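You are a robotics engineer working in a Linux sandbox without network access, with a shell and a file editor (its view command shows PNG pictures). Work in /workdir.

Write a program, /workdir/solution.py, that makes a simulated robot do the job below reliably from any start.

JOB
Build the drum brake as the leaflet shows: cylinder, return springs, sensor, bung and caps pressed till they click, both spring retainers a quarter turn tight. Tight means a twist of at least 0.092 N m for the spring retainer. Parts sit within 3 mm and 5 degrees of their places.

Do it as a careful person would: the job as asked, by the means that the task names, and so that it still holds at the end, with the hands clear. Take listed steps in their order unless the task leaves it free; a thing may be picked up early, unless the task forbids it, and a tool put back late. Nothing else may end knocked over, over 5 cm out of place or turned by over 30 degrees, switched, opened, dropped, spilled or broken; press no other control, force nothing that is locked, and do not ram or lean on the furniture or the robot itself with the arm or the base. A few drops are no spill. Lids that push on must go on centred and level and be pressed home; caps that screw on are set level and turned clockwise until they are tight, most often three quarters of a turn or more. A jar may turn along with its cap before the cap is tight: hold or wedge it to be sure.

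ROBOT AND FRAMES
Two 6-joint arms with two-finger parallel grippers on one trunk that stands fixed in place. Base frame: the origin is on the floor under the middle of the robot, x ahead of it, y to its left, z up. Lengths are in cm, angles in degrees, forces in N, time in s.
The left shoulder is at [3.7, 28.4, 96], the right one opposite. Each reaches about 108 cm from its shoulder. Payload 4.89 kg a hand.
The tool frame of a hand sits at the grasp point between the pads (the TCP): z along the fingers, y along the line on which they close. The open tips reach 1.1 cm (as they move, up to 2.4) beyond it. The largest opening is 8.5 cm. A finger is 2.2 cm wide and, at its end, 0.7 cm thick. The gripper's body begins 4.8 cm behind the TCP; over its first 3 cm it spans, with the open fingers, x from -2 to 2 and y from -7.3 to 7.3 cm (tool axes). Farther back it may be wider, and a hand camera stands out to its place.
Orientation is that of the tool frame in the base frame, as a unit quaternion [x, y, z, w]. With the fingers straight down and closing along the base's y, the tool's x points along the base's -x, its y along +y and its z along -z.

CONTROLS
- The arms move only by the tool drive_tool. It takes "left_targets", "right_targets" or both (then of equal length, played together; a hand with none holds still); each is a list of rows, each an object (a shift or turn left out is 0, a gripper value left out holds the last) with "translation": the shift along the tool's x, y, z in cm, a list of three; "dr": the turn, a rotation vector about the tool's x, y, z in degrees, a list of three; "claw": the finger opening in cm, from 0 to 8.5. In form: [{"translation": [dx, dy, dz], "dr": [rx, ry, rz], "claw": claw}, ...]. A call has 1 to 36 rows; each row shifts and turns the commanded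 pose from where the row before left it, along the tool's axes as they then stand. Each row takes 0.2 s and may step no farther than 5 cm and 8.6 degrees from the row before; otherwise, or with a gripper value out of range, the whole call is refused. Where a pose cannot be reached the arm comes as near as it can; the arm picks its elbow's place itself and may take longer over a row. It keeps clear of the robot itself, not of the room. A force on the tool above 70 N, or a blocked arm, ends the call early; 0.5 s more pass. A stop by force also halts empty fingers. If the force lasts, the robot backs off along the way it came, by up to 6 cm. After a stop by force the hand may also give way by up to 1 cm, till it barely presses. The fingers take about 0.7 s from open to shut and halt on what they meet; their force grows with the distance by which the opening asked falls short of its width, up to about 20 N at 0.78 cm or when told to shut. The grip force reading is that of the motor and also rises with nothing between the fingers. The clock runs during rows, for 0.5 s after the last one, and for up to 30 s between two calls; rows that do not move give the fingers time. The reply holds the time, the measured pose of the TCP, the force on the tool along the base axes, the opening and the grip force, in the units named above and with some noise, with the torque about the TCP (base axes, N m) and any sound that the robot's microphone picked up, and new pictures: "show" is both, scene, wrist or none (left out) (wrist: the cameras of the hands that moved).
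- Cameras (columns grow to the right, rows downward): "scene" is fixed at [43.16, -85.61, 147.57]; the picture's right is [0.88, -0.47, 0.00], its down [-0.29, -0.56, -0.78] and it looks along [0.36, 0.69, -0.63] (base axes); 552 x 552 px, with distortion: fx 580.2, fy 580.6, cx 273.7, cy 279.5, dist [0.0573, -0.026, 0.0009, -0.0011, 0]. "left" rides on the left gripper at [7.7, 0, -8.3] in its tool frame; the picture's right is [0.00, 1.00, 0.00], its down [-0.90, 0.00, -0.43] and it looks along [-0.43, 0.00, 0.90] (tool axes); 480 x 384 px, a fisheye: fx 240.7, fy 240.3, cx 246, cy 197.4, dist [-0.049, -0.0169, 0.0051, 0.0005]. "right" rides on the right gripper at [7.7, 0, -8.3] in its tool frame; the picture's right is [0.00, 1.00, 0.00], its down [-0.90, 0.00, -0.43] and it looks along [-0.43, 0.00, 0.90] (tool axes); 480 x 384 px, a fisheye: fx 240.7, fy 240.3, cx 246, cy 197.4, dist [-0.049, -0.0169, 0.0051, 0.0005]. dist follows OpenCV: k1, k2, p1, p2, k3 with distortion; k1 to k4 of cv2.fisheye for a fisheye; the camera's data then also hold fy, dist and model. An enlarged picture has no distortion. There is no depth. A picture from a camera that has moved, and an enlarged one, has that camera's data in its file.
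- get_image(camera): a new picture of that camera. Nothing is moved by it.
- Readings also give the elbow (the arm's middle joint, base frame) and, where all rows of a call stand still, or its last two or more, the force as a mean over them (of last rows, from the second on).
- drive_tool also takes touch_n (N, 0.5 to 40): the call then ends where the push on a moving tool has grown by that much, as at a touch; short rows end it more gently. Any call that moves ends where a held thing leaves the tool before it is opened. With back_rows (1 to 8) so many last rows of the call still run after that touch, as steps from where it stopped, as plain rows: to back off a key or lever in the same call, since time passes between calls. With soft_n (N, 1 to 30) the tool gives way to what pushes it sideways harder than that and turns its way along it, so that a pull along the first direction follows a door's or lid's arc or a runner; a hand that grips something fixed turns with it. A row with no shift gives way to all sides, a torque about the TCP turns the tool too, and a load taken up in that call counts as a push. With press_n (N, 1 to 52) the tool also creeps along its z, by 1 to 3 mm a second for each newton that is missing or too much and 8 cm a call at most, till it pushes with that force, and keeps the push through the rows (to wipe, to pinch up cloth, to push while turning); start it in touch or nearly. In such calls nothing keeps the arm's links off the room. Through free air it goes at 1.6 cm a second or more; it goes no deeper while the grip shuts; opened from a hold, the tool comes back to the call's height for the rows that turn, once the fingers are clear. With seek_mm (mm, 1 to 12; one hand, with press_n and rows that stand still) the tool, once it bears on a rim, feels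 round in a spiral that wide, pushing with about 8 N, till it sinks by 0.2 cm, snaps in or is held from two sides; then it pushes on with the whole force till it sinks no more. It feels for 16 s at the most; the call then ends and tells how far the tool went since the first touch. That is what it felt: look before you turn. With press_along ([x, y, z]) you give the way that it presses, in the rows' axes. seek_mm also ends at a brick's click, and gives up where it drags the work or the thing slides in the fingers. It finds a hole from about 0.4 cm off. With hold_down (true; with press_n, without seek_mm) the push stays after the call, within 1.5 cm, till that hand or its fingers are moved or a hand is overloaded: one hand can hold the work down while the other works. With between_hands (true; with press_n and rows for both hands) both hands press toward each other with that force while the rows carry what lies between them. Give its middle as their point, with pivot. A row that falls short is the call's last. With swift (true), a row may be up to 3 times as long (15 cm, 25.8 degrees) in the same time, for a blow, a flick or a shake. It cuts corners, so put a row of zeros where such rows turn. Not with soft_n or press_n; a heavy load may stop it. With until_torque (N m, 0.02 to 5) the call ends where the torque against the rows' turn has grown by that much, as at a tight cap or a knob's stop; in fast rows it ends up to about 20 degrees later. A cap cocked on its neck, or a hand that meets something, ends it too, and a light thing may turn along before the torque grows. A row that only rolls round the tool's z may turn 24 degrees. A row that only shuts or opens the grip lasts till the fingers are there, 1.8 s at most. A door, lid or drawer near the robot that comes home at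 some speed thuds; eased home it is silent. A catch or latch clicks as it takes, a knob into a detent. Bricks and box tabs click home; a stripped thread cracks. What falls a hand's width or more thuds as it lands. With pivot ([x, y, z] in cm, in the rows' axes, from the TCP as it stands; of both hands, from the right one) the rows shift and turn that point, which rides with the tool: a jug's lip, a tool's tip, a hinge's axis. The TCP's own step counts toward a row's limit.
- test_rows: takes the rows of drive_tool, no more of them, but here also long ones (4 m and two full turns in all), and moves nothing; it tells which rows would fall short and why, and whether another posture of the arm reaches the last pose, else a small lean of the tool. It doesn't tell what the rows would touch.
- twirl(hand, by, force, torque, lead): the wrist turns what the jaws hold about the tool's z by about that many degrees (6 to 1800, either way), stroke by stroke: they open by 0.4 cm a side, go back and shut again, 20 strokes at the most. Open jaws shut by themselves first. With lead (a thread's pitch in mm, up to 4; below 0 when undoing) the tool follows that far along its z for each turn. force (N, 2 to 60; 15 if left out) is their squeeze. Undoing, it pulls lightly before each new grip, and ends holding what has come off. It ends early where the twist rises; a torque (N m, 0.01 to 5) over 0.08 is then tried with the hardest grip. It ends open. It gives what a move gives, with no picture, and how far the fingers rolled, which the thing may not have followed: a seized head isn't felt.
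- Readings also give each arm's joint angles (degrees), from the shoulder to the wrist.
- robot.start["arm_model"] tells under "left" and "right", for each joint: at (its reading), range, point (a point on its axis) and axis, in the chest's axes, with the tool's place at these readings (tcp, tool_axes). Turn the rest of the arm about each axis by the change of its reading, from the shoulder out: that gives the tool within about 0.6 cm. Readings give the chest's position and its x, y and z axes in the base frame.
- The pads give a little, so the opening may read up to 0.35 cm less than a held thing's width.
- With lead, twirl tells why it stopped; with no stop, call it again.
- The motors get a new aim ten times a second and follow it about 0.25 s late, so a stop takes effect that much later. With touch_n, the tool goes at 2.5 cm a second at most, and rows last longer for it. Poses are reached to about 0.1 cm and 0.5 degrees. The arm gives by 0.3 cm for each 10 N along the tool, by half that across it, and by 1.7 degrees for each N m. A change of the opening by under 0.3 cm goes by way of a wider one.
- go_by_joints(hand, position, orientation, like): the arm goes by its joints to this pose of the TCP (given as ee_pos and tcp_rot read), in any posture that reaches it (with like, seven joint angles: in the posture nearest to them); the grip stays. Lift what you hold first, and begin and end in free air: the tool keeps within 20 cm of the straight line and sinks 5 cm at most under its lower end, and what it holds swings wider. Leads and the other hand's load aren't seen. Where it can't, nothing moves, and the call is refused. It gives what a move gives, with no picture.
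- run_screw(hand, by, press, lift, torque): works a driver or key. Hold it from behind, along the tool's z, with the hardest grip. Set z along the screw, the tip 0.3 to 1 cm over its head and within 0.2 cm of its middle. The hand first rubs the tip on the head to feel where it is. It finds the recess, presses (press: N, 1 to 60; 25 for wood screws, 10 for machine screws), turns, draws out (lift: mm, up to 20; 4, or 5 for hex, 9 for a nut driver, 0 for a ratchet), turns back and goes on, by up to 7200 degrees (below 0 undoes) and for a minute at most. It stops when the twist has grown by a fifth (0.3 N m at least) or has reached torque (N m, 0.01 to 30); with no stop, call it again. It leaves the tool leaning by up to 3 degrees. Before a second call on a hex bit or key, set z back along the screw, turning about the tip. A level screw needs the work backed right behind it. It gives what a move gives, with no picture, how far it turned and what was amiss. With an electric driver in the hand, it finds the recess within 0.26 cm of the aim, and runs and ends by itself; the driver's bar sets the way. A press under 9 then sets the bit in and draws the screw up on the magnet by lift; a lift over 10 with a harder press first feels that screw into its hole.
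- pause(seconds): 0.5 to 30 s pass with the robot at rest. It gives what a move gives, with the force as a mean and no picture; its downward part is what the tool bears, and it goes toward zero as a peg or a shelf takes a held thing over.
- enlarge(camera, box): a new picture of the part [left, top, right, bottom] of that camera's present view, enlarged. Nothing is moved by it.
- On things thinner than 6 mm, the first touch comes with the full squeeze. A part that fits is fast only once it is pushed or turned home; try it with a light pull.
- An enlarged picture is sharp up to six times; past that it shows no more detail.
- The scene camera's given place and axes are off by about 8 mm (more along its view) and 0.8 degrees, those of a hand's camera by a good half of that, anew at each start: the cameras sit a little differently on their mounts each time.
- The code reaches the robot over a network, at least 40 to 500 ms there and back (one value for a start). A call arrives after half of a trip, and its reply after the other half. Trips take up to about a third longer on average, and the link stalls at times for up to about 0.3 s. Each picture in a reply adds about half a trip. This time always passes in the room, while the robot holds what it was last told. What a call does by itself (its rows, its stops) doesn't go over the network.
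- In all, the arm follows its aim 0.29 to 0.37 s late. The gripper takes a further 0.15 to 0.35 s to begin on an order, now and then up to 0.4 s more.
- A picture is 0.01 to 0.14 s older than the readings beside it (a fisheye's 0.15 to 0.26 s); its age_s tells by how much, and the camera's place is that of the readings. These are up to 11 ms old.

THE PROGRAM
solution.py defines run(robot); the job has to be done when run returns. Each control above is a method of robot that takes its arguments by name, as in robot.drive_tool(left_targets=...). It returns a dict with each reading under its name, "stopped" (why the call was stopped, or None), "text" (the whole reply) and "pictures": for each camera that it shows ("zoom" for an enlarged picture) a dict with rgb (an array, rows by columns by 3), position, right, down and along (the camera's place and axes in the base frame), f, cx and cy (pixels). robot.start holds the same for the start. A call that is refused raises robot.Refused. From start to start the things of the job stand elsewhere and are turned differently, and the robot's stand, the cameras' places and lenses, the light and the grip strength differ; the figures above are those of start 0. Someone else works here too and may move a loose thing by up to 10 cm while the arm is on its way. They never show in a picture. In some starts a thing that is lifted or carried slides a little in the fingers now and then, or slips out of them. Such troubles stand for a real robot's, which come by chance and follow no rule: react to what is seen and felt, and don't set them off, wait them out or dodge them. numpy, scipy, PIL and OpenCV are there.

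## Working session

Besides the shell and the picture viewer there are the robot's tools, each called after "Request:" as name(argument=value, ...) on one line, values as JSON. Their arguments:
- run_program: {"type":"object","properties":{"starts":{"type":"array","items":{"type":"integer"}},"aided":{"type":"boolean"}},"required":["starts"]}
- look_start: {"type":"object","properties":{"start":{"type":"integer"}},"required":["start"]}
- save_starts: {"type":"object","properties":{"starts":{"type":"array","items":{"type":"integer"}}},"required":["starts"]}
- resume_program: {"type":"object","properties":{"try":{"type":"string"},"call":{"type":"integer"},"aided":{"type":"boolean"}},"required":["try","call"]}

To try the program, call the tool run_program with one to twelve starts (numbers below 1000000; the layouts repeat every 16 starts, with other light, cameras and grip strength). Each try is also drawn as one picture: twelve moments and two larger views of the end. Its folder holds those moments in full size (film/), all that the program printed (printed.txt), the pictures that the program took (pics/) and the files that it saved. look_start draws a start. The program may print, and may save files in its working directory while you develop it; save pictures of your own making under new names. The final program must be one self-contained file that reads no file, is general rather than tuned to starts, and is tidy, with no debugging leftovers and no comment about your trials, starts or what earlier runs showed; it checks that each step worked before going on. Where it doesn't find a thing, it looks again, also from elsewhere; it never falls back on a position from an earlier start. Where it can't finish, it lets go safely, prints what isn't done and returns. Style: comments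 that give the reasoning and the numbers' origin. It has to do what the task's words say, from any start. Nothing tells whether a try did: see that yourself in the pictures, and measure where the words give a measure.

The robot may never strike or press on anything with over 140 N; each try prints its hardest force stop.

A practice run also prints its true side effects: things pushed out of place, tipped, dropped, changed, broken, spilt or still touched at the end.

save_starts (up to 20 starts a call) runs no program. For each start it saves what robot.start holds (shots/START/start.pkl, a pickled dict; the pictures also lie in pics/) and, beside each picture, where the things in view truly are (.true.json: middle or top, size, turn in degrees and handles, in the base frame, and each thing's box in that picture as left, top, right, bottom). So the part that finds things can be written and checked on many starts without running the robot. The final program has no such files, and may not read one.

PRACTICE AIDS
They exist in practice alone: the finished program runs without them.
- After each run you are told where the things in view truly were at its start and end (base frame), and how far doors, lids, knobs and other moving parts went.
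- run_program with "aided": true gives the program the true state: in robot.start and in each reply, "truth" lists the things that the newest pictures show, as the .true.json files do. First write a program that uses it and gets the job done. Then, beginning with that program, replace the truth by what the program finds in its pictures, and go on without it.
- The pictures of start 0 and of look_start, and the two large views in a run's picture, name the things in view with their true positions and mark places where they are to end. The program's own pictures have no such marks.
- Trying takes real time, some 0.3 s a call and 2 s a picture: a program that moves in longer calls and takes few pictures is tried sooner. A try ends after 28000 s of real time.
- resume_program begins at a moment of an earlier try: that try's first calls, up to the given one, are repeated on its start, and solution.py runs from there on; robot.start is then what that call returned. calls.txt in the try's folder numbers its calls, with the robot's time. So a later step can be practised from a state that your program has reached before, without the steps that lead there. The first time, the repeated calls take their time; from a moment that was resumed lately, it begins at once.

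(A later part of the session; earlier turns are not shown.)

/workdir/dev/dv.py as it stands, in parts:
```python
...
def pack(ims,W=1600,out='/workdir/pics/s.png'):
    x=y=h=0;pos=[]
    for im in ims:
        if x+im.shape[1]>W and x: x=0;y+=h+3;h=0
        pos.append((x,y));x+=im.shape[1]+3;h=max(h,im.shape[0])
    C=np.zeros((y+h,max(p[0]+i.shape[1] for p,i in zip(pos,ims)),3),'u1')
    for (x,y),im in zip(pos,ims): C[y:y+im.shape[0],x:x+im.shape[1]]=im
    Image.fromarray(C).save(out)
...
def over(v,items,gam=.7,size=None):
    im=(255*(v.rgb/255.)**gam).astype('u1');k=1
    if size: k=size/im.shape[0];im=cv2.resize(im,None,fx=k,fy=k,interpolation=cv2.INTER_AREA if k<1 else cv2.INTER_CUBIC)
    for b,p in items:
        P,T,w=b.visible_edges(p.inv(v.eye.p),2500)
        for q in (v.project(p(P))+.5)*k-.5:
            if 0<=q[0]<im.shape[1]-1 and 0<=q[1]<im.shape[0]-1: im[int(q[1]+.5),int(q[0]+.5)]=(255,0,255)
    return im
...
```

Request:
run_program(starts=[39,41,42,43,44,45,46,47], aided=true)

```text
start 39: the program ran to its end; ended at 1888 s after 718 calls; force stops 0; side effects: none; picture: runs/024_start39/film.png
truly, at the start (base frame, cm): brake piston middle [68.8, 24.8, 75.2], turned 167.0 degrees; brake piston middle [64.1, 17.6, 75.2], turned 49.0 degrees; silver brake shoe middle [82.4, 13.4, 75.9], turned -104.0 degrees; blue brake shoe middle [72.5, -11.8, 75.9], turned -107.0 degrees; adjuster strut middle [81.8, 38.9, 75.8], turned -99.0 degrees; yellow hold-down spring middle [85.7, -30.5, 76.1], turned 143.0 degrees; yellow hold-down spring middle [90.8, -14.4, 75.1], turned 98.0 degrees; handbrake lever middle [111.5, -35.8, 74.6], turned -57.0 degrees; adjuster pawl middle [61.4, -30.8, 74.3], turned 88.0 degrees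; wheel cylinder middle [92.7, 49.4, 75.2], turned -11.0 degrees; red return spring middle [71.2, 40.6, 75.5], turned 74.0 degrees; green return spring middle [87.4, 35.8, 75.9], turned 95.0 degrees; spring retainer middle [78.0, -30.1, 75.4], turned -74.0 degrees; spring retainer middle [65.0, -48.6, 74.4], turned -106.0 degrees; white pivot cap middle [94.1, -21.2, 74.5], turned 50.0 degrees; white pivot cap middle [80.5, -24.4, 74.5], turned -33.0 degrees
truly, at the end (base frame, cm): brake piston middle [89.3, -3.5, 79.1], turned -90.0 degrees; brake piston middle [89.3, 1.5, 79.1], turned 90.0 degrees; silver brake shoe middle [80.1, 5.3, 79.2], turned -90.0 degrees; blue brake shoe middle [80.1, -7.3, 79.2], turned -90.0 degrees; adjuster strut middle [83.6, -1.0, 79.4], turned -90.0 degrees; yellow hold-down spring middle [79.7, -10.2, 80.4], turned -127.0 degrees; yellow hold-down spring middle [79.8, 8.2, 80.4], turned -158.0 degrees; handbrake lever middle [80.6, -6.9, 79.9], turned -90.0 degrees; adjuster pawl middle [83.8, 5.2, 79.9], turned -90.0 degrees; wheel cylinder middle [89.3, -1.0, 78.4], turned -90.0 degrees; red return spring middle [86.1, -1.0, 79.5], turned 90.0 degrees; green return spring middle [73.9, -1.0, 79.5], turned 90.0 degrees; spring retainer middle [79.7, 8.2, 82.0], turned 163.0 degrees; spring retainer middle [79.7, -10.2, 82.0], turned -161.0 degrees; white pivot cap middle [85.4, 7.4, 81.0], turned 4.0 degrees; white pivot cap middle [85.3, -9.3, 81.0], turned -126.0 degrees

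start 41: the program ran to its end; ended at 1793 s after 727 calls; force stops 0; side effects: none; picture: runs/024_start41/film.png
truly, at the start (base frame, cm): brake piston middle [87.5, 42.3, 75.2], turned 138.0 degrees; brake piston middle [100.1, 38.9, 75.3], turned 88.0 degrees; silver brake shoe middle [79.7, 14.3, 75.9], turned -84.0 degrees; blue brake shoe middle [86.8, -28.9, 75.9], turned -92.0 degrees; adjuster strut middle [82.9, 27.8, 75.8], turned 136.0 degrees; yellow hold-down spring middle [76.8, -46.8, 76.1], turned -138.0 degrees; yellow hold-down spring middle [72.4, -44.2, 76.1], turned -111.0 degrees; handbrake lever middle [86.9, -56.4, 74.6], turned 123.0 degrees; adjuster pawl middle [86.8, -42.9, 75.3], turned 170.0 degrees; wheel cylinder middle [62.2, 28.2, 76.1], turned -104.0 degrees; red return spring middle [66.4, 6.8, 74.9], turned 92.0 degrees; green return spring middle [100.2, 31.4, 74.9], turned 91.0 degrees; spring retainer middle [76.4, -56.0, 74.4], turned 41.0 degrees; spring retainer middle [63.4, -34.5, 75.0], turned -128.0 degrees; white pivot cap middle [93.4, -38.2, 75.5], turned 76.0 degrees; white pivot cap middle [62.3, -5.9, 74.5], turned -175.0 degrees
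truly, at the end (base frame, cm): brake piston middle [89.3, -8.5, 79.1], turned -90.0 degrees; brake piston middle [89.3, -3.5, 79.1], turned 90.0 degrees; silver brake shoe middle [80.1, 0.3, 79.2], turned -90.0 degrees; blue brake shoe middle [80.1, -12.3, 79.2], turned -90.0 degrees; adjuster strut middle [83.5, -6.1, 79.4], turned -90.0 degrees; yellow hold-down spring middle [79.7, -15.3, 80.4], turned -46.0 degrees; yellow hold-down spring middle [79.7, 3.1, 80.4], turned -1.0 degrees; handbrake lever middle [80.6, -12.0, 79.9], turned -90.0 degrees; adjuster pawl middle [83.9, 0.1, 79.8], turned -88.0 degrees; wheel cylinder middle [89.3, -6.0, 78.4], turned -90.0 degrees; red return spring middle [86.1, -6.0, 79.5], turned 90.0 degrees; green return spring middle [73.9, -6.0, 79.5], turned -90.0 degrees; spring retainer middle [79.7, -15.2, 82.0], turned -16.0 degrees; spring retainer middle [79.7, 3.2, 82.0], turned -177.0 degrees; white pivot cap middle [85.3, -14.4, 81.0], turned -28.0 degrees; white pivot cap middle [85.3, 2.4, 81.1], turned -122.0 degrees

start 42: the program ran to its end; ended at 2181 s after 806 calls; force stops 0; side effects: none; picture: runs/024_start42/film.png
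truly, at the start (base frame, cm): brake piston middle [66.1, 14.0, 75.2], turned 144.0 degrees; brake piston middle [75.7, 52.0, 75.2], turned -177.0 degrees; silver brake shoe middle [80.4, 23.7, 75.9], turned 96.0 degrees; blue brake shoe middle [74.1, -13.0, 75.9], turned -97.0 degrees; adjuster strut middle [95.1, 46.0, 75.5], turned 65.0 degrees; yellow hold-down spring middle [97.6, -3.7, 75.1], turned -150.0 degrees; yellow hold-down spring middle [59.4, -15.2, 75.1], turned -23.0 degrees; handbrake lever middle [87.4, -32.1, 75.6], turned 24.0 degrees; adjuster pawl middle [95.2, -19.2, 74.3], turned 9.0 degrees; wheel cylinder middle [85.5, 40.5, 77.1], turned -84.0 degrees; red return spring middle [102.5, 27.5, 74.5], turned 23.0 degrees; green return spring middle [64.8, 47.5, 75.1], turned -146.0 degrees; spring retainer middle [71.9, -44.1, 74.4], turned -27.0 degrees; spring retainer middle [75.5, -34.6, 75.4], turned -172.0 degrees; white pivot cap middle [97.0, -44.0, 74.5], turned 45.0 degrees; white pivot cap middle [69.1, -22.3, 74.5], turned -162.0 degrees
truly, at the end (base frame, cm): brake piston middle [89.3, 6.6, 79.1], turned 91.0 degrees; brake piston middle [89.3, 1.5, 79.1], turned -90.0 degrees; silver brake shoe middle [80.0, 10.3, 79.2], turned -90.0 degrees; blue brake shoe middle [80.1, -2.3, 79.2], turned -90.0 degrees; adjuster strut middle [83.4, 4.0, 79.4], turned 90.0 degrees; yellow hold-down spring middle [79.7, 13.2, 80.4], turned 158.0 degrees; yellow hold-down spring middle [79.8, -5.2, 80.4], turned -23.0 degrees; handbrake lever middle [80.7, -2.0, 79.9], turned -90.0 degrees; adjuster pawl middle [83.8, 10.2, 79.8], turned -89.0 degrees; wheel cylinder middle [89.3, 4.0, 78.4], turned -90.0 degrees; red return spring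 middle [86.1, 4.0, 79.5], turned -90.0 degrees; green return spring middle [73.9, 4.0, 79.5], turned 90.0 degrees; spring retainer middle [79.7, -5.2, 82.0], turned -67.0 degrees; spring retainer middle [79.7, 13.2, 82.0], turned 96.0 degrees; white pivot cap middle [85.3, -4.4, 81.1], turned -9.0 degrees; white pivot cap middle [85.3, 12.5, 81.1], turned -149.0 degrees

start 43: the program ran to its end; ended at 1740 s after 819 calls; force stops 0; side effects: db piston1 on the floor; picture: runs/024_start43/film.png
truly, at the start (base frame, cm): brake piston middle [65.9, 5.5, 75.2], turned -33.0 degrees; brake piston middle [59.4, 21.1, 75.2], turned 74.0 degrees; silver brake shoe middle [81.5, 6.4, 75.9], turned -109.0 degrees; blue brake shoe middle [70.0, -25.7, 75.9], turned -88.0 degrees; adjuster strut middle [74.1, 29.1, 76.5], turned 88.0 degrees; yellow hold-down spring middle [73.8, -34.9, 75.1], turned -72.0 degrees; yellow hold-down spring middle [87.8, -45.8, 76.1], turned 4.0 degrees; handbrake lever middle [76.6, -63.3, 74.6], turned -56.0 degrees; adjuster pawl middle [91.0, -23.3, 74.3], turned 61.0 degrees; wheel cylinder middle [61.2, 31.6, 76.1], turned -103.0 degrees; red return spring middle [95.9, 32.5, 75.8], turned 12.0 degrees; green return spring middle [98.0, 20.5, 74.9], turned 77.0 degrees; spring retainer middle [90.4, -33.2, 74.4], turned -108.0 degrees; spring retainer middle [61.6, -49.4, 74.4], turned 68.0 degrees; white pivot cap middle [64.3, -44.4, 75.5], turned -4.0 degrees; white pivot cap middle [73.4, -43.9, 75.5], turned -89.0 degrees
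truly, at the end (base frame, cm): brake piston middle [89.3, -8.5, 79.1], turned 90.0 degrees; brake piston middle [112.0, -7.9, 1.9], turned 168.0 degrees; silver brake shoe middle [81.5, 6.4, 75.9], turned -109.0 degrees; blue brake shoe middle [70.0, -25.7, 75.9], turned -88.0 degrees; adjuster strut middle [74.1, 29.1, 76.5], turned 88.0 degrees; yellow hold-down spring middle [73.8, -34.9, 75.1], turned -72.0 degrees; yellow hold-down spring middle [87.8, -45.8, 76.1], turned 4.0 degrees; handbrake lever middle [76.6, -63.3, 74.6], turned -56.0 degrees; adjuster pawl middle [91.0, -23.3, 74.3], turned 61.0 degrees; wheel cylinder middle [89.3, -11.0, 78.4], turned -90.0 degrees; red return spring middle [95.9, 32.5, 75.8], turned 12.0 degrees; green return spring middle [98.0, 20.5, 74.9], turned 77.0 degrees; spring retainer middle [90.4, -33.2, 74.4], turned -108.0 degrees; spring retainer middle [61.6, -49.4, 74.4], turned 68.0 degrees; white pivot cap middle [64.3, -44.4, 75.5], turned -4.0 degrees; white pivot cap middle [73.4, -43.9, 75.5], turned -89.0 degrees

start 44: the program ran to its end; ended at 420 s after 158 calls; force stops 0; side effects: db cylinder is still touched; picture: runs/024_start44/film.png
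truly, at the start (base frame, cm): brake piston middle [67.1, 21.6, 75.2], turned 89.0 degrees; brake piston middle [77.8, 38.8, 76.2], turned -146.0 degrees; silver brake shoe middle [90.6, 12.8, 75.9], turned -104.0 degrees; blue brake shoe middle [71.8, -19.4, 75.9], turned 48.0 degrees; adjuster strut middle [83.1, 31.0, 76.1], turned 96.0 degrees; yellow hold-down spring middle [97.1, -22.2, 75.1], turned 101.0 degrees; yellow hold-down spring middle [66.2, -40.5, 75.1], turned 72.0 degrees; handbrake lever middle [77.8, -38.9, 75.6], turned -67.0 degrees; adjuster pawl middle [95.7, -46.4, 75.5], turned -154.0 degrees; wheel cylinder middle [66.2, 35.9, 76.1], turned -129.0 degrees; red return spring middle [105.8, 30.6, 74.9], turned 93.0 degrees; green return spring middle [94.5, 29.2, 75.9], turned -80.0 degrees; spring retainer middle [87.2, -42.9, 75.4], turned 19.0 degrees; spring retainer middle [100.5, -31.2, 74.4], turned 83.0 degrees; white pivot cap middle [68.4, -53.0, 74.5], turned -76.0 degrees; white pivot cap middle [87.1, -56.8, 74.5], turned -149.0 degrees
truly, at the end (base frame, cm): brake piston middle [67.1, 21.6, 75.2], turned 89.0 degrees; brake piston middle [77.8, 38.8, 76.2], turned -146.0 degrees; silver brake shoe middle [90.6, 12.8, 75.9], turned -104.0 degrees; blue brake shoe middle [74.4, -23.7, 75.9], turned 47.0 degrees; adjuster strut middle [83.1, 31.0, 76.1], turned 96.0 degrees; yellow hold-down spring middle [97.1, -22.2, 75.1], turned 101.0 degrees; yellow hold-down spring middle [66.2, -40.5, 75.1], turned 72.0 degrees; handbrake lever middle [77.8, -38.9, 75.6], turned -67.0 degrees; adjuster pawl middle [95.7, -46.4, 75.5], turned -154.0 degrees; wheel cylinder middle [65.7, 36.3, 78.7], turned -128.0 degrees; red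 return spring middle [105.8, 30.6, 74.9], turned 93.0 degrees; green return spring middle [94.5, 29.2, 75.9], turned -80.0 degrees; spring retainer middle [87.2, -42.9, 75.4], turned 19.0 degrees; spring retainer middle [100.5, -31.2, 74.4], turned 83.0 degrees; white pivot cap middle [68.4, -53.0, 74.5], turned -76.0 degrees; white pivot cap middle [87.1, -56.8, 74.5], turned -149.0 degrees

start 45: the program ran to its end; ended at 1745 s after 702 calls; force stops 0; side effects: none; picture: runs/024_start45/film.png
truly, at the start (base frame, cm): brake piston middle [61.7, 25.1, 75.2], turned -82.0 degrees; brake piston middle [70.1, 39.8, 76.2], turned -82.0 degrees; silver brake shoe middle [84.5, 17.5, 75.9], turned -85.0 degrees; blue brake shoe middle [80.9, -23.0, 75.9], turned 76.0 degrees; adjuster strut middle [64.4, 44.8, 75.5], turned -90.0 degrees; yellow hold-down spring middle [71.3, -47.4, 74.7], turned -13.0 degrees; yellow hold-down spring middle [70.3, -38.0, 76.1], turned 33.0 degrees; handbrake lever middle [73.2, -53.3, 74.6], turned 64.0 degrees; adjuster pawl middle [62.3, -48.1, 74.3], turned -103.0 degrees; wheel cylinder middle [99.2, 41.9, 76.1], turned 130.0 degrees; red return spring middle [76.8, 43.0, 75.8], turned 96.0 degrees; green return spring middle [82.0, 33.1, 76.2], turned 166.0 degrees; spring retainer middle [87.7, -54.8, 74.4], turned -135.0 degrees; spring retainer middle [71.0, -10.8, 74.4], turned 89.0 degrees; white pivot cap middle [98.0, -47.8, 74.5], turned -55.0 degrees; white pivot cap middle [62.7, -23.5, 74.5], turned 78.0 degrees
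truly, at the end (base frame, cm): brake piston middle [89.3, 1.5, 79.1], turned 90.0 degrees; brake piston middle [89.3, -3.5, 79.1], turned -90.0 degrees; silver brake shoe middle [80.1, 5.3, 79.2], turned -90.0 degrees; blue brake shoe middle [80.1, -7.3, 79.2], turned -90.0 degrees; adjuster strut middle [83.6, -1.0, 79.4], turned -90.0 degrees; yellow hold-down spring middle [79.8, -10.2, 80.4], turned -128.0 degrees; yellow hold-down spring middle [79.6, 8.1, 80.4], turned 138.0 degrees; handbrake lever middle [80.6, -7.0, 79.9], turned -89.0 degrees; adjuster pawl middle [83.9, 5.2, 79.8], turned -89.0 degrees; wheel cylinder middle [89.3, -1.0, 78.4], turned 90.0 degrees; red return spring middle [86.1, -1.0, 79.5], turned 90.0 degrees; green return spring middle [73.9, -1.0, 79.5], turned 90.0 degrees; spring retainer middle [79.7, -10.2, 82.0], turned 152.0 degrees; spring retainer middle [79.7, 8.2, 82.0], turned 44.0 degrees; white pivot cap middle [85.4, -9.5, 81.1], turned 69.0 degrees; white pivot cap middle [85.3, 7.4, 81.1], turned 171.0 degrees

start 46: the program ran to its end; ended at 1706 s after 647 calls; force stops 0; side effects: none; picture: runs/024_start46/film.png
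truly, at the start (base frame, cm): brake piston middle [88.7, 42.7, 75.2], turned -116.0 degrees; brake piston middle [71.5, 37.5, 76.2], turned 76.0 degrees; silver brake shoe middle [72.6, 6.9, 75.9], turned -83.0 degrees; blue brake shoe middle [88.8, -23.6, 75.9], turned -87.0 degrees; adjuster strut middle [80.4, 26.8, 76.7], turned 5.0 degrees; yellow hold-down spring middle [66.8, -6.8, 75.1], turned 159.0 degrees; yellow hold-down spring middle [62.7, -29.0, 75.1], turned -87.0 degrees; handbrake lever middle [108.0, -34.0, 74.6], turned 22.0 degrees; adjuster pawl middle [90.4, -40.8, 75.3], turned -112.0 degrees; wheel cylinder middle [70.1, 18.3, 76.1], turned 60.0 degrees; red return spring middle [64.4, 39.3, 75.1], turned -107.0 degrees; green return spring middle [78.5, 35.7, 75.5], turned 111.0 degrees; spring retainer middle [73.7, -19.5, 74.4], turned 155.0 degrees; spring retainer middle [66.3, -34.4, 75.0], turned -6.0 degrees; white pivot cap middle [100.8, -52.4, 74.5], turned 5.0 degrees; white pivot cap middle [78.8, -46.0, 75.5], turned 97.0 degrees
truly, at the end (base frame, cm): brake piston middle [89.3, -8.5, 79.1], turned -90.0 degrees; brake piston middle [89.3, -3.5, 79.1], turned 90.0 degrees; silver brake shoe middle [80.0, 0.4, 79.2], turned -90.0 degrees; blue brake shoe middle [80.0, -12.3, 79.2], turned -90.0 degrees; adjuster strut middle [83.5, -6.0, 79.4], turned -90.0 degrees; yellow hold-down spring middle [79.6, 3.2, 80.4], turned -113.0 degrees; yellow hold-down spring middle [79.7, -15.1, 80.4], turned -3.0 degrees; handbrake lever middle [80.6, -12.0, 79.9], turned -90.0 degrees; adjuster pawl middle [83.7, 0.3, 79.8], turned -92.0 degrees; wheel cylinder middle [89.3, -6.0, 78.4], turned 90.0 degrees; red return spring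 middle [86.1, -6.0, 79.5], turned -90.0 degrees; green return spring middle [73.9, -6.0, 79.5], turned -90.0 degrees; spring retainer middle [79.7, 3.2, 82.0], turned 31.0 degrees; spring retainer middle [79.7, -15.2, 82.0], turned -151.0 degrees; white pivot cap middle [85.3, -14.4, 81.1], turned -42.0 degrees; white pivot cap middle [85.3, 2.5, 81.1], turned -178.0 degrees

start 47: the program ran to its end; ended at 1612 s after 691 calls; force stops 0; side effects: none; picture: runs/024_start47/film.png
truly, at the start (base frame, cm): brake piston middle [70.4, 33.8, 76.2], turned 175.0 degrees; brake piston middle [90.1, 42.6, 75.2], turned -139.0 degrees; silver brake shoe middle [80.5, 13.7, 75.9], turned -82.0 degrees; blue brake shoe middle [76.9, -24.0, 75.9], turned 93.0 degrees; adjuster strut middle [98.8, 26.6, 74.8], turned 101.0 degrees; yellow hold-down spring middle [98.0, -11.8, 75.1], turned -54.0 degrees; yellow hold-down spring middle [81.5, -39.1, 76.1], turned 24.0 degrees; handbrake lever middle [96.7, -37.8, 74.6], turned 18.0 degrees; adjuster pawl middle [75.4, -57.9, 74.3], turned 6.0 degrees; wheel cylinder middle [61.8, 31.6, 76.1], turned 117.0 degrees; red return spring middle [79.6, 35.1, 75.9], turned -40.0 degrees; green return spring middle [96.1, 7.7, 74.9], turned -107.0 degrees; spring retainer middle [90.5, -49.1, 75.4], turned -149.0 degrees; spring retainer middle [67.0, -15.3, 74.4], turned 73.0 degrees; white pivot cap middle [71.0, -44.9, 75.5], turned -154.0 degrees; white pivot cap middle [78.6, -52.2, 74.5], turned -69.0 degrees
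truly, at the end (base frame, cm): brake piston middle [89.3, -3.5, 79.1], turned 90.0 degrees; brake piston middle [89.3, -8.5, 79.1], turned -89.0 degrees; silver brake shoe middle [80.0, 0.3, 79.2], turned -90.0 degrees; blue brake shoe middle [80.1, -12.4, 79.2], turned -91.0 degrees; adjuster strut middle [83.4, -6.0, 79.4], turned -90.0 degrees; yellow hold-down spring middle [79.7, 3.2, 80.4], turned 25.0 degrees; yellow hold-down spring middle [79.7, -15.3, 80.4], turned 118.0 degrees; handbrake lever middle [80.6, -12.0, 79.9], turned -90.0 degrees; adjuster pawl middle [83.8, 0.1, 79.9], turned -89.0 degrees; wheel cylinder middle [89.3, -6.0, 78.4], turned 90.0 degrees; red return spring middle [86.1, -6.0, 79.5], turned -90.0 degrees; green return spring middle [73.9, -6.0, 79.5], turned 90.0 degrees; spring retainer middle [79.7, -15.2, 82.0], turned 94.0 degrees; spring retainer middle [79.7, 3.2, 82.0], turned 5.0 degrees; white pivot cap middle [85.3, 2.4, 81.0], turned -81.0 degrees; white pivot cap middle [85.3, -14.5, 81.0], turned 29.0 degrees
```

```bash
cd /workdir; ./sm 024; grep -h tilts runs/024*/log.txt
```

```text
--- runs/024_start39
== wheel cylinder 153 430.7 pic 71
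 ## 195 557.5 snap 3 (left hand): it sank and bears again, or is held from two sides
== piston 201 569.1 pic 82
 ## 229 640.8 pop None 4.59 0.02
== hold-down spring 491 1353.9 pic 142
 ## 514 1419.4 3 (right hand): it sank and bears again, or is held from two sides
== hold-down spring 520 1428.8 pic 148
 ## 540 1486.4 3 (right hand): it sank and bears again, or is held from two sides
== pivot cap 693 1825.6 pic 184
The brake is built.
== END 718 1887.3 cpu 128.44 MB 274
--- runs/024_start41
== piston 204 537.3 pic 79
 ## 211 553.3 7 (left hand): the held thing left the tool
!! TROUBLE 211 553.3 pic 80 ['inspect', 'travel', 'move', 'drive'] [([85.26, 38.73, 83.19]), ([ 57.94, -42. , 103.64])] truly [[88.7, 43.8, 75.3], [89.3, -3.5, 79.1]]
piston: it slipped out of the fingers
== pivot cap 681 1694.8 pic 191
!! TROUBLE 686 1705.2 pic 192 ['pick', 'take'] [([ 58.16, 41.97, 103.85]), ([ 92.53, -38.19, 77.65])] truly [[87.1, -39.0, 75.5], [85.3, 2.4, 81.1]]
pivot cap: the jaws shut to 0.0 cm instead of 1.5
The brake is built.
== END 727 1792.4 cpu 133.66 MB 276
--- runs/024_start42
== piston 164 475.7 pic 69
!! TROUBLE 166 480.5 pic 70 ['pick'] [([64.3 , 15.25, 80.79]), ([90.01, 3.11, 89.02])] truly [[63.3, 22.1, 75.3], [75.7, 52.0, 75.2]]
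piston: it is not where it was seen
 ## 207 592.0 pop None 4.65 0.03
== strut 366 1018.2 pic 117
 ## 373 1037.1 21 (left hand): the held thing left the tool
!! TROUBLE 373 1037.1 pic 118 ['inspect', 'travel', 'move', 'drive'] [([81.35, 22.66, 88.87]), ([ 57.82, -42.03, 104.04])] truly [[84.6, 25.0, 74.9]]
strut: it slipped out of the fingers
== red return spring 415 1151.7 pic 128
!! TROUBLE 415 1151.7 pic 128 ['pick', 'first'] [([ 57.98, 41.94, 103.99]), ([84.15, 1.17, 92.74])] truly [[102.5, 27.5, 74.5]]
red return spring: no hand can get at it
!! TROUBLE 420 1164.4 pic 130 ['pick', 'first'] [([100.92, 28.82, 86.22]), ([84.15, 1.18, 92.74])] truly [[102.5, 27.5, 74.5]]
red return spring: no hand can get at it
!! TROUBLE 425 1174.9 pic 132 ['pick', 'first'] [([99.56, 26.63, 86.19]), ([84.15, 1.19, 92.73])] truly [[102.5, 27.5, 74.5]]
red return spring: no hand can get at it
!! TROUBLE 430 1185.3 pic 134 ['pick', 'first'] [([100.72, 28.77, 86.33]), ([84.15, 1.18, 92.73])] truly [[102.5, 27.5, 74.5]]
red return spring: no hand can get at it
== hold-down spring 524 1442.4 pic 156
 ## 531 1463.2 15 (left hand): the held thing left the tool
!! TROUBLE 531 1463.2 pic 157 ['inspect', 'travel', 'move', 'drive'] [([66.94, -1.47, 86.45]), ([ 57.78, -42. , 103.98])] truly [[79.7, 13.2, 80.4], [59.0, -12.7, 74.7]]
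hold-down spring: it slipped out of the fingers
== pawl 665 1781.9 pic 186
 ## 672 1796.8 8 (right hand): the held thing left the tool
!! TROUBLE 672 1796.8 pic 187 ['inspect', 'travel', 'move', 'drive'] [([ 57.86, 42.06, 103.99]), ([ 89.65, -15.55, 83.66])] truly [[91.6, -21.1, 74.6]]
pawl: it slipped out of the fingers
== pivot cap 781 2112.2 pic 215
The brake is built.
== END 806 2179.9 cpu 140.67 MB 275
--- runs/024_start43
== piston 192 492.8 pic 75
time_s: 506.0
left_ee_pos: [57.72, 41.88, 104.13]
left_tcp_rot: [-0.002, 1.0, 0.001, -0.002]
left_wrist_force: [-0.3, -0.1, 0.3]
left_torque: [0.02, 0.01, 0.0]
left_gripper_width: 4.54
left_gripper_force: 0.1
left_joint angles: [-14.8, 2.9, 0.0, 102.0, 104.7, 90.1, -14.7]
left_elbow: [8.33, 42.06, 138.33]
right_ee_pos: [58.53, 21.4, 83.43]
right_tcp_rot: [0.789, 0.583, -0.074, 0.179]
right_wrist_force: [0.5, 0.1, 0.2]
right_torque: [-0.04, -0.01, 0.0]
right_gripper_width: 4.59
right_gripper_force: 0.3
right_joint angles: [46.4, 65.1, 0.0, 33.6, 86.2, 108.7, 155.6]
right_elbow: [32.03, -13.56, 113.85]
right hand out of reach, approached as far as the arm can: row 30 (row 30: the arm would meet the other arm; short by 1.8 cm and 4.0 degrees)
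right joints allow a turn about the tool's z of: [20.0, -330.0]
chest position: [-0.02, 0.01, 95.99]
chest axes: [[1.0, 0.0001, 0.0], [-0.0001, 1.0, 0.0001], [0.0, -0.0001, 1.0]] [58.6 23.09 81.28] [[ 0.38 0.92 0.09]
 [ 0.87 -0.32 -0.38]
 [-0.32 0.23 -0.92]] [[-1. -0. -0.]
 [-0. 1. 0.]
 [ 0. 0. -1.]]
!! TROUBLE 194 506.0 pic 75 ['pick', 'travel'] [([ 57.72, 41.88, 104.13]), ([58.53, 21.4 , 83.43])] truly [[89.3, -8.5, 79.1], [59.4, 21.1, 75.2]]
piston: the right arm did not arrive: it fell short
!! TROUBLE 201 520.6 pic 78 ['pick'] [([ 57.73, 41.88, 104.13]), ([57.85, 22.43, 81.29])] truly [[89.3, -8.5, 79.1], [51.8, 13.3, 17.3]]
piston: it is not where it was seen
 ## 203 522.5 thud, thud None 4.54 4.63
 sweep 82
 sweep 98
 sweep 112
!! TROUBLE 309 730.2 pic 128 ['pick', 'first'] [([ 58.09, 41.85, 103.81]), ([ 89.69, -18.84, 85.41])] truly [[89.3, -8.5, 79.1], [112.0, -7.9, 1.9]]
piston: no hand can get at it
 sweep 132
 sweep 146
 sweep 158
!! TROUBLE 408 921.3 pic 174 ['pick', 'first'] [([ 57.71, 41.88, 103.94]), ([ 93.54, -12.63, 85.87])] truly [[89.3, -8.5, 79.1], [112.0, -7.9, 1.9]]
piston: no hand can get at it
 sweep 178
 sweep 190
 sweep 202
!! TROUBLE 499 1095.0 pic 216 ['find'] [([ 58.13, 42.21, 104.12]), ([ 91.75, -12.78, 85.85])] truly [[89.3, -8.5, 79.1], [112.0, -7.9, 1.9]]
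piston: it was not found
 sweep 220
 sweep 238
 sweep 254
!! TROUBLE 610 1323.1 pic 268 ['find'] [([ 57.82, 42.08, 104.2 ]), ([ 86.54, -10.1 , 91.69])] truly [[89.3, -8.5, 79.1], [112.0, -7.9, 1.9]]
piston: it was not found
 sweep 272
 sweep 288
 sweep 306
!! TROUBLE 717 1538.7 pic 318 ['find'] [([ 58.01, 42.05, 104.1 ]), ([ 74.29, -56.56, 106.16])] truly [[89.3, -8.5, 79.1], [112.0, -7.9, 1.9]]
piston: it was not found
 sweep 322
 sweep 336
 sweep 352
!! TROUBLE 816 1732.8 pic 364 ['find'] [([ 57.87, 42.03, 103.99]), ([ 74.02, -56.57, 106.2 ])] truly [[89.3, -8.5, 79.1], [112.0, -7.9, 1.9]]
piston: it was not found
Stopped: the piston could not be fitted. Not fitted: piston, bung, sensor, blue shoe, silver shoe, strut, red return spring, green return spring, hold-down spring, hold-down spring, spring retainer, s
== END 819 1739.4 cpu 206.66 MB 271
--- runs/024_start44
== wheel cylinder 140 387.1 pic 65
time_s: 410.8
left_ee_pos: [62.56, 40.62, 101.47]
left_tcp_rot: [0.069, 0.997, -0.017, 0.011]
left_wrist_force: [-0.1, 0.7, -0.5]
left_torque: [-0.02, 0.03, 0.01]
left_gripper_width: 8.51
left_gripper_force: 0.1
left_joint angles: [-13.3, 9.8, 0.0, 98.5, 108.9, 87.7, -21.3]
left_elbow: [13.15, 43.14, 137.75]
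right_ee_pos: [64.18, 34.88, 80.74]
right_tcp_rot: [-0.446, 0.879, -0.046, 0.163]
right_wrist_force: [0.4, 0.1, -1.0]
right_torque: [-0.04, -0.01, 0.0]
right_gripper_width: 2.65
right_gripper_force: 28.4
right_joint angles: [47.8, 75.5, 0.0, 23.0, 114.4, 101.5, -7.7]
right_elbow: [33.03, -11.07, 106.53]
right hand out of reach, approached as far as the arm can: row 1 (row 1: the arm would meet the other arm; short by 1.4 cm and 0.0 degrees)
right joints allow a turn about the tool's z of: [180.0, -160.0]
chest position: [-0.01, -0.01, 96.0]
chest axes: [[1.0, 0.0, 0.0], [0.0, 1.0, 0.0], [0.0, 0.0, 1.0]] [ 78.51 -11.01 90.03] [[ 0.29 -0.96 0. ]
 [-0.96 -0.29 0. ]
 [ 0. 0. -1. ]] [[-0.99 0.14 0.02]
 [ 0.14 0.99 -0.04]
 [-0.02 -0.03 -1. ]]
!! TROUBLE 149 410.8 pic 66 ['inspect', 'travel'] [([ 62.56, 40.62, 101.47]), ([64.18, 34.88, 80.74])] truly [[65.7, 36.3, 78.7]]
wheel cylinder: the right arm did not arrive: it fell short
time_s: 414.6
left_ee_pos: [62.56, 40.62, 101.47]
left_tcp_rot: [0.069, 0.997, -0.017, 0.011]
left_wrist_force: [0.7, 0.6, 0.7]
left_torque: [-0.02, 0.0, 0.02]
left_gripper_width: 8.51
left_gripper_force: 0.0
left_joint angles: [-13.3, 9.8, 0.0, 98.5, 108.9, 87.7, -21.3]
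left_elbow: [13.15, 43.14, 137.75]
right_ee_pos: [64.19, 34.88, 80.74]
right_tcp_rot: [-0.446, 0.879, -0.046, 0.163]
right_wrist_force: [0.5, 0.4, -0.7]
right_torque: [-0.04, 0.06, 0.01]
right_gripper_width: 2.65
right_gripper_force: 29.3
right_joint angles: [47.8, 75.5, 0.0, 23.0, 114.4, 101.5, -7.7]
right_elbow: [33.03, -11.07, 106.53]
right hand out of reach, approached as far as the arm can: row 1 (row 1: the arm would meet the other arm; short by 1.8 cm and 2.0 degrees)
right joints allow a turn about the tool's z of: [180.0, -160.0]
chest position: [-0.01, -0.01, 96.0]
chest axes: [[1.0, 0.0, 0.0], [0.0, 1.0, 0.0], [0.0, 0.0, 1.0]] [ 89.52 -26.01 86.35] [[-1. 0. 0.]
 [ 0. 1. 0.]
 [-0. 0. -1.]] [[-0.99 0.14 0.02]
 [ 0.14 0.99 -0.04]
 [-0.02 -0.03 -1. ]]
time_s: 418.2
left_ee_pos: [62.56, 40.62, 101.47]
left_tcp_rot: [0.069, 0.997, -0.017, 0.011]
left_wrist_force: [0.3, 0.3, 0.4]
left_torque: [-0.02, -0.01, 0.03]
left_gripper_width: 8.51
left_gripper_force: 0.1
left_joint angles: [-13.3, 9.8, 0.0, 98.5, 108.9, 87.7, -21.3]
left_elbow: [13.15, 43.14, 137.75]
right_ee_pos: [64.18, 34.88, 80.74]
right_tcp_rot: [-0.446, 0.879, -0.046, 0.163]
right_wrist_force: [0.1, 0.2, -0.7]
right_torque: [-0.04, -0.02, 0.01]
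right_gripper_width: 2.65
right_gripper_force: 28.4
right_joint angles: [47.8, 75.5, 0.0, 23.0, 114.4, 101.5, -7.7]
right_elbow: [33.03, -11.07, 106.53]
right hand out of reach, approached as far as the arm can: row 1 (row 1: the arm would meet the other arm; short by 1.7 cm and 2.0 degrees)
right joints allow a turn about the tool's z of: [180.0, -160.0]
chest position: [-0.01, -0.01, 96.0]
chest axes: [[1.0, 0.0, 0.0], [0.0, 1.0, 0.0], [0.0, 0.0, 1.0]] [ 89.52 -26.01 86.35] [[-1. 0. 0.]
 [ 0. 1. 0.]
 [-0. 0. -1.]] [[-0.99 0.14 0.02]
 [ 0.14 0.99 -0.04]
 [-0.02 -0.03 -1. ]]
Stopped: the right arm did not arrive: it fell short. Not fitted: wheel cylinder, piston, piston, bung, sensor, blue shoe, silver shoe, strut, red return spring, green return spring, hold-down spring,
== END 158 419.5 cpu 94.11 MB 271
--- runs/024_start45
== piston 191 506.1 pic 75
 ## 235 629.8 3 (right hand): it sank and bears again, or is held from two sides
== lever 592 1484.4 pic 165
!! TROUBLE 614 1545.3 pic 171 ['check'] [([ 58.05, 41.93, 103.85]), ([ 78.86, -13.83, 87.71])] truly [[80.6, -6.9, 79.9]]
lever: it does not sit right
!! TROUBLE 622 1566.1 pic 174 ['pick'] [([78.42, -6.85, 86.09]), ([ 57.82, -41.88, 103.78])] truly [[80.6, -6.9, 79.9]]
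lever: it is not where it was seen
== pivot cap 677 1686.6 pic 188
The brake is built.
== END 702 1744.6 cpu 126.17 MB 279
--- runs/024_start46
== silver shoe 319 895.0 pic 104
 ## 342 957.6 3 (left hand): it sank and bears again, or is held from two sides
== pivot cap 623 1641.3 pic 175
The brake is built.
== END 647 1705.0 cpu 123.01 MB 280
--- runs/024_start47
== pivot cap 666 1555.5 pic 182
The brake is built.
== END 691 1612.2 cpu 117.19 MB 273
   tilts [('e piston', 83), ('e piston', 7), ('ter pawl', 1)]
   tilts [('e piston', 86), ('e piston', 152), ('ter pawl', 3)]
   tilts [('e piston', 27), ('e piston', 12), ('er strut', 180), ('n spring', 180), ('ter pawl', 5), ('ivot cap', 1)]
   tilts [('e piston', 14), ('er strut', 2), ('ter pawl', 11), ('n spring', 170), ('n spring', 180)]
   tilts [('e piston', 10), ('e piston', 10), ('er strut', 7), ('ter pawl', 23), ('cylinder', 1)]
   tilts [('e piston', 5), ('e piston', 11), ('n spring', 180), ('ter pawl', 3)]
   tilts [('e piston', 31), ('e piston', 14), ('ter pawl', 5), ('ivot cap', 1)]
   tilts [('e piston', 27), ('e piston', 15), ('ter pawl', 1)]
```

```bash
cd /workdir; for s in 39 47 41 42 46; do echo $s; sed -n '/== pawl/,$p' runs/024_start$s/log.txt | grep -E '==|down|p6|p12|seek|check|top' | awk '/== lever/{s=1} /== pivot/{s=0} !s' | cut -c1-80|head -12; done; ./dv <<'E'
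ims=[]
for s in (47,42):
    vs=lws(f'024_start{s}/*pawl_views*')[-2:]+lws(f'024_start{s}/*pivot*views*')[:2]
    ims+=[over(v,[],size=390) for v in vs]
pack(ims)
E
```

```text
39
== pawl 622 1648.3 pic 166
   down [0.09 0.08 0.07] [ 0.1 -1.1  1.2] 
   p6 [0.07 0.07 0.02] [-0.6 -1.7  5.1] 
  check 0.64 [-0.06  0.04 -0.1 ] [ 4.19  2.73 -0.48]
== pivot cap 670 1771.8 pic 178
  ## 686 1811.5 snap stopped in row 6 (right hand): the force on the tool change
   down [ 0.13 -0.05 -0.01] [ 0.  -0.7  0.8] CLICK
   p6 [ 0.13 -0.05 -0.01] [-1.7 -1.1  6.1] CLICK
  check 0.76 [ 0.04  0.1  -0.04] [ 0.63  0.67 -0.  ]
== pivot cap 693 1825.6 pic 184
   down [0.09 0.05 0.32] [-0.9 -0.3 -1.3] 
   p6 [ 0.06  0.03 -0.03] [-3.9 -1.1  5.2] CLICK
47
== pawl 591 1386.3 pic 164
   down [ 0.12 -0.05  0.09] [0.1 0.  1.2] 
   p6 [ 0.13 -0.03  0.08] [-2.1 -0.4  5.1] 
  check 0.66 [ 0.03  0.05 -0.08] [ 3.73  2.93 -0.03]
== pivot cap 641 1501.1 pic 176
   down [ 0.02 -0.04  0.08] [-0.1  0.6  1.8] 
   p6 [ 0.02 -0.05 -0.01] [-0.7  0.2  6.2] CLICK
  check 0.66 [ 0.05 -0.02  0.  ] [ 0.    0.04 -0.  ]
== pivot cap 666 1555.5 pic 182
   down [ 0.06 -0.03 -0.04] [-0.6  0.1 -0.1] CLICK
   p6 [ 0.06 -0.02 -0.04] [-1.4  0.4  5.4] CLICK
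  check 0.82 [0.06 0.03 0.02] [ 0.24 -0.51  0.  ]
41
== pawl 590 1462.3 pic 168
  step set down
   down [-0.01 -0.05  0.04] [1.8 2.1 1.7] 
   p6 [-0.02 -0.05  0.02] [-0.7  1.3  5.6] 
  check 0.71 [ 0.03 -0.01 -0.07] [ 4.78  2.   -0.06]
== pivot cap 657 1640.2 pic 185
   down [ 0.03 -0.04  0.1 ] [0.6 0.4 1.6] 
   p6 [0.03 0.02 0.03] [0.2 3.  5.7] CLICK
  check 0.82 [-0.02  0.02  0.06] [0.6  0.68 0.  ]
== pivot cap 681 1694.8 pic 191
   down [ 0.04 -0.01  0.05] [ 0.5 -0.5  1.5] 
   p6 [ 0.05 -0.09 -0.02] [-0.8 -1.2  6.1] CLICK
42
== pawl 665 1781.9 pic 186
  ## 672 1796.8  stopped in row 8 (right hand): the held thing left the tool; th
   down [ 0.03 -0.02  0.08] [-0.4  0.2  1.4] 
   p6 [ 0.03 -0.02  0.07] [-0.4 -1.8  6. ] 
  check 0.7 [ 0.01 -0.01 -0.07] [ 4.71  1.6  -0.25]
== pivot cap 758 2048.8 pic 209
   down [0.03 0.06 0.1 ] [1.  0.  2.8] 
   p6 [0.02 0.09 0.07] [-1.9  0.2  6.4] CLICK
  check 0.82 [-0.06  0.01  0.1 ] [ 0.8  -0.77  0.  ]
== pivot cap 781 2112.2 pic 215
   down [0.07 0.03 0.09] [ 0.8 -2.   1.7] 
   p6 [ 0.06 -0.03  0.03] [-0.8 -2.8  5.7] CLICK
46
== pawl 537 1415.8 pic 152
   down [0.03 0.01 0.04] [-0.4  0.   1.4] 
   p6 [0.03 0.01 0.03] [-1.9 -0.9  5.2] 
  check 0.68 [-0.06 -0.07 -0.1 ] [ 4.4   2.74 -3.23]
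== pivot cap 600 1586.3 pic 169
   down [-0.02  0.05  0.09] [ 0.3 -1.3  2.8] 
   p6 [-0.02  0.06  0.05] [-0.1  0.8  4.8] CLICK
  check 0.82 [-0.07  0.    0.12] [ 0.45 -0.59 -0.  ]
== pivot cap 623 1641.3 pic 175
   down [ 0.01 -0.07  0.32] [-0.2  0.   0.8] 
   p6 [ 0.03 -0.08  0.02] [-2.4 -4.7  6.9] CLICK
  check 0.74 [ 0.02 -0.    0.04] [ 0.77  0.06 -0.  ]
```

View /workdir/pics/s.png

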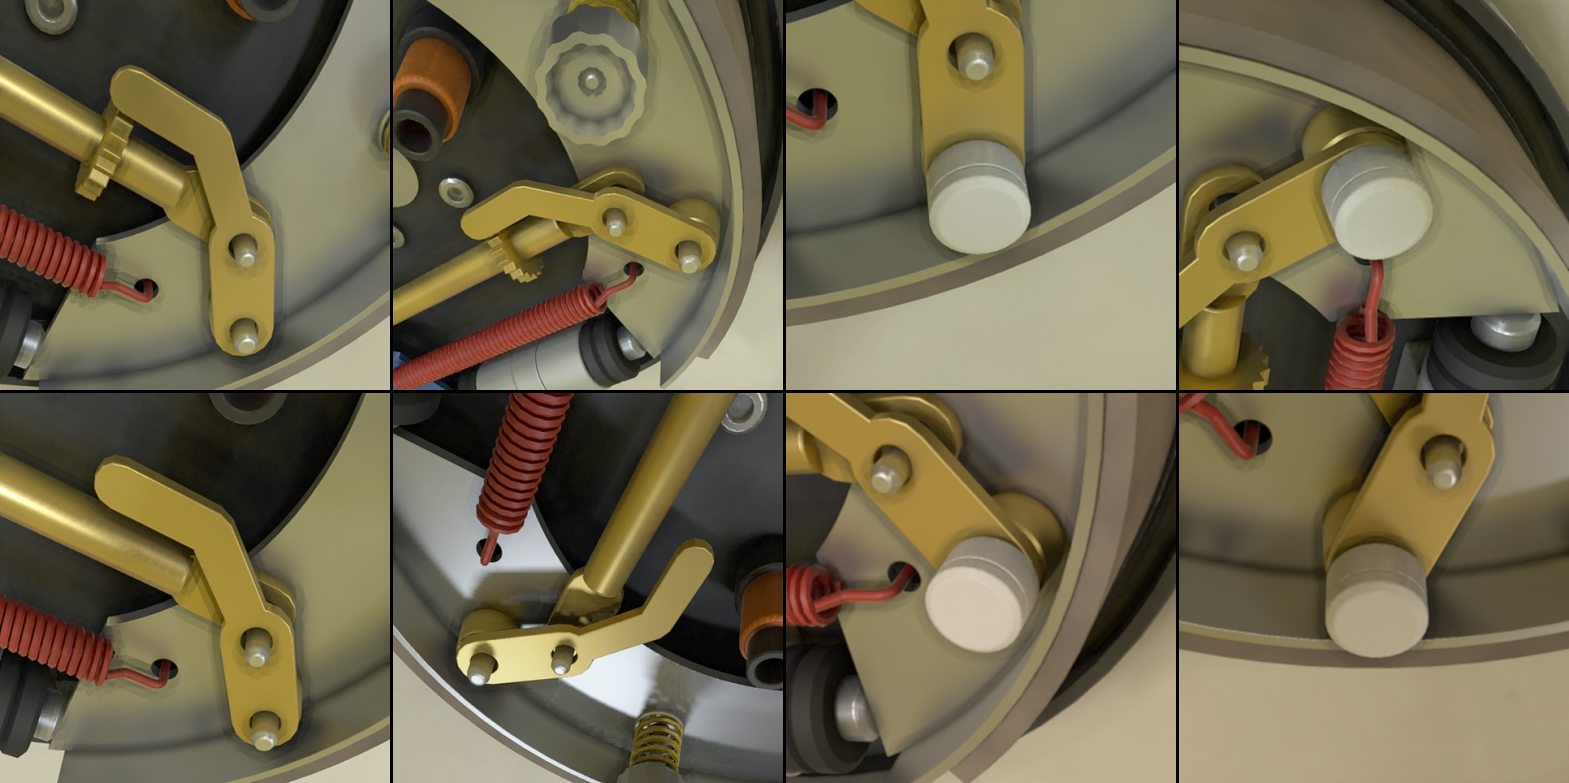

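```bash
cd /workdir; sed -n '/== strut/,/== green/p' runs/024_start42/log.txt | grep -v -E 'TROUB|##' | cut -c1-100; sed -n '/== lever/,/== pivot/p' runs/024_start45/log.txt | grep -v -E 'TROUB|##' | cut -c1-100;  ./dv <<'E'
ims=[over(v,[],size=315) for v in lws('024_start42/12[0-7]*')+lws('024_start45/169*')+lws('024_start45/170*')]
pack(ims)
E
```

```text
== strut 366 1018.2 pic 117
  pre left [-0.    0.13 -0.99] 2.25 0.0 0.66 1.0 0.07 0.14
strut: it slipped out of the fingers
  follow 118 strut 0.73 -> strut 0.68 [84.61 24.96 74.89] -0.01
  pre left [ 0.22  0.01 -0.97] 3.0 0.0 0.6 1.0 0.03 0.11
  insp 0.56 0.48 0.71 [ 0.04 -0.05  0.02] [0.1  0.16 0.47] w 0.92
  step hand over
  insp 0.54 0.48 0.75 [-0.02 -0.03  0.05] [0.39 0.05 0.31] w 0.97
  step seat
  slid 0.01 0.62 0.68
   down [0.01 0.02 0.  ] [-0.4 -0.3 -0.6] 
   p6 [0.02 0.01 0.  ] [-1.  -1.4  4.3] 
  check 0.63 [-0.01  0.01  0.02] [ 1.21 -0.03 -0.05]
== red return spring 415 1151.7 pic 128
red return spring: no hand can get at it
  follow 128 red retu 0.75 -> red retu 0.73 [102.51  27.46  74.53] -0.01
red return spring: no hand can get at it
  follow 130 red retu 0.73 -> red retu 0.74 [102.47  27.44  74.53] 0.0
red return spring: no hand can get at it
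  follow 132 red retu 0.74 -> red retu 0.72 [102.51  27.46  74.51] -0.02
red return spring: no hand can get at it
  follow 134 red retu 0.72 -> red retu 0.72 [102.48  27.46  74.56] 0.01
  pre left [ 0.23  0.11 -0.97] 3.1 0.0 0.71 1.0 0.03 0.27
  insp 0.68 0.67 0.77 [-0.04  0.02  0.04] [ 4.32 -0.21 -1.4 ] w 1.08
  step hand over
  insp 0.73 0.69 0.77 [-0.07  0.06 -0.01] [ 3.99  0.33 -0.81] w 1.13
  step seat
  slid 0.01 0.68 0.62
   down [-0.02  0.04  0.08] [-1.9  0.6 -0.3] CLICK
   p6 [-0.02  0.03  0.07] [-6.3 -2.   6.4] CLICK
  check 0.51 [-0.01 -0.01  0.04] [-1.35 -0.07 -0.02]
== green return spring 473 1305.0 pic 144
== lever 592 1484.4 pic 165
  pre right [-0.05 -0.04 -1.  ] 3.39 0.0 0.63 1.0 0.06 0.07
  insp 0.53 0.47 0.85 [-0.02 -0.02 -0.02] [ 2.44 -0.41  0.27] w 1.51
  step seat
  slid 0.02 0.55 0.56
   down [0.01 0.05 0.01] [1.1 0.1 3. ] 
   p6 [0.03 0.03 0.01] [-1.  -0.6  6.6] 
  check 0.53 [-0.14  0.02  0.19] [3.74 9.46 0.03]
lever: it does not sit right
  follow 171 lever 0.72 -> lever 0.67 [80.67 -6.89 79.98] 0.99
  pre left [ 0.07  0.14 -0.99] 3.35 0.0 0.32 0.96 0.07 0.06
lever: it is not where it was seen
  follow 174 lever 0.67 -> lever 0.57 [80.58 -6.9  79.96] 1.0
  pre left [ 0.19 -0.2  -0.96] 2.29 0.0 0.47 0.94 0.02 0.06
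  insp 0.59 0.54 0.81 [-0.03 -0.01  0.03] [-3.12  0.43  0.84] w 1.49
  step seat
  slid 0.02 0.54 0.52
   down [ 0.05 -0.09  0.04] [-1.1 -0.2  1. ] 
   p6 [ 0.05 -0.09  0.04] [-0.4  0.4  6.2] 
  check 0.59 [0.06 0.02 0.02] [-1.53 -3.21  0.57]
== pivot cap 653 1628.9 pic 182
```

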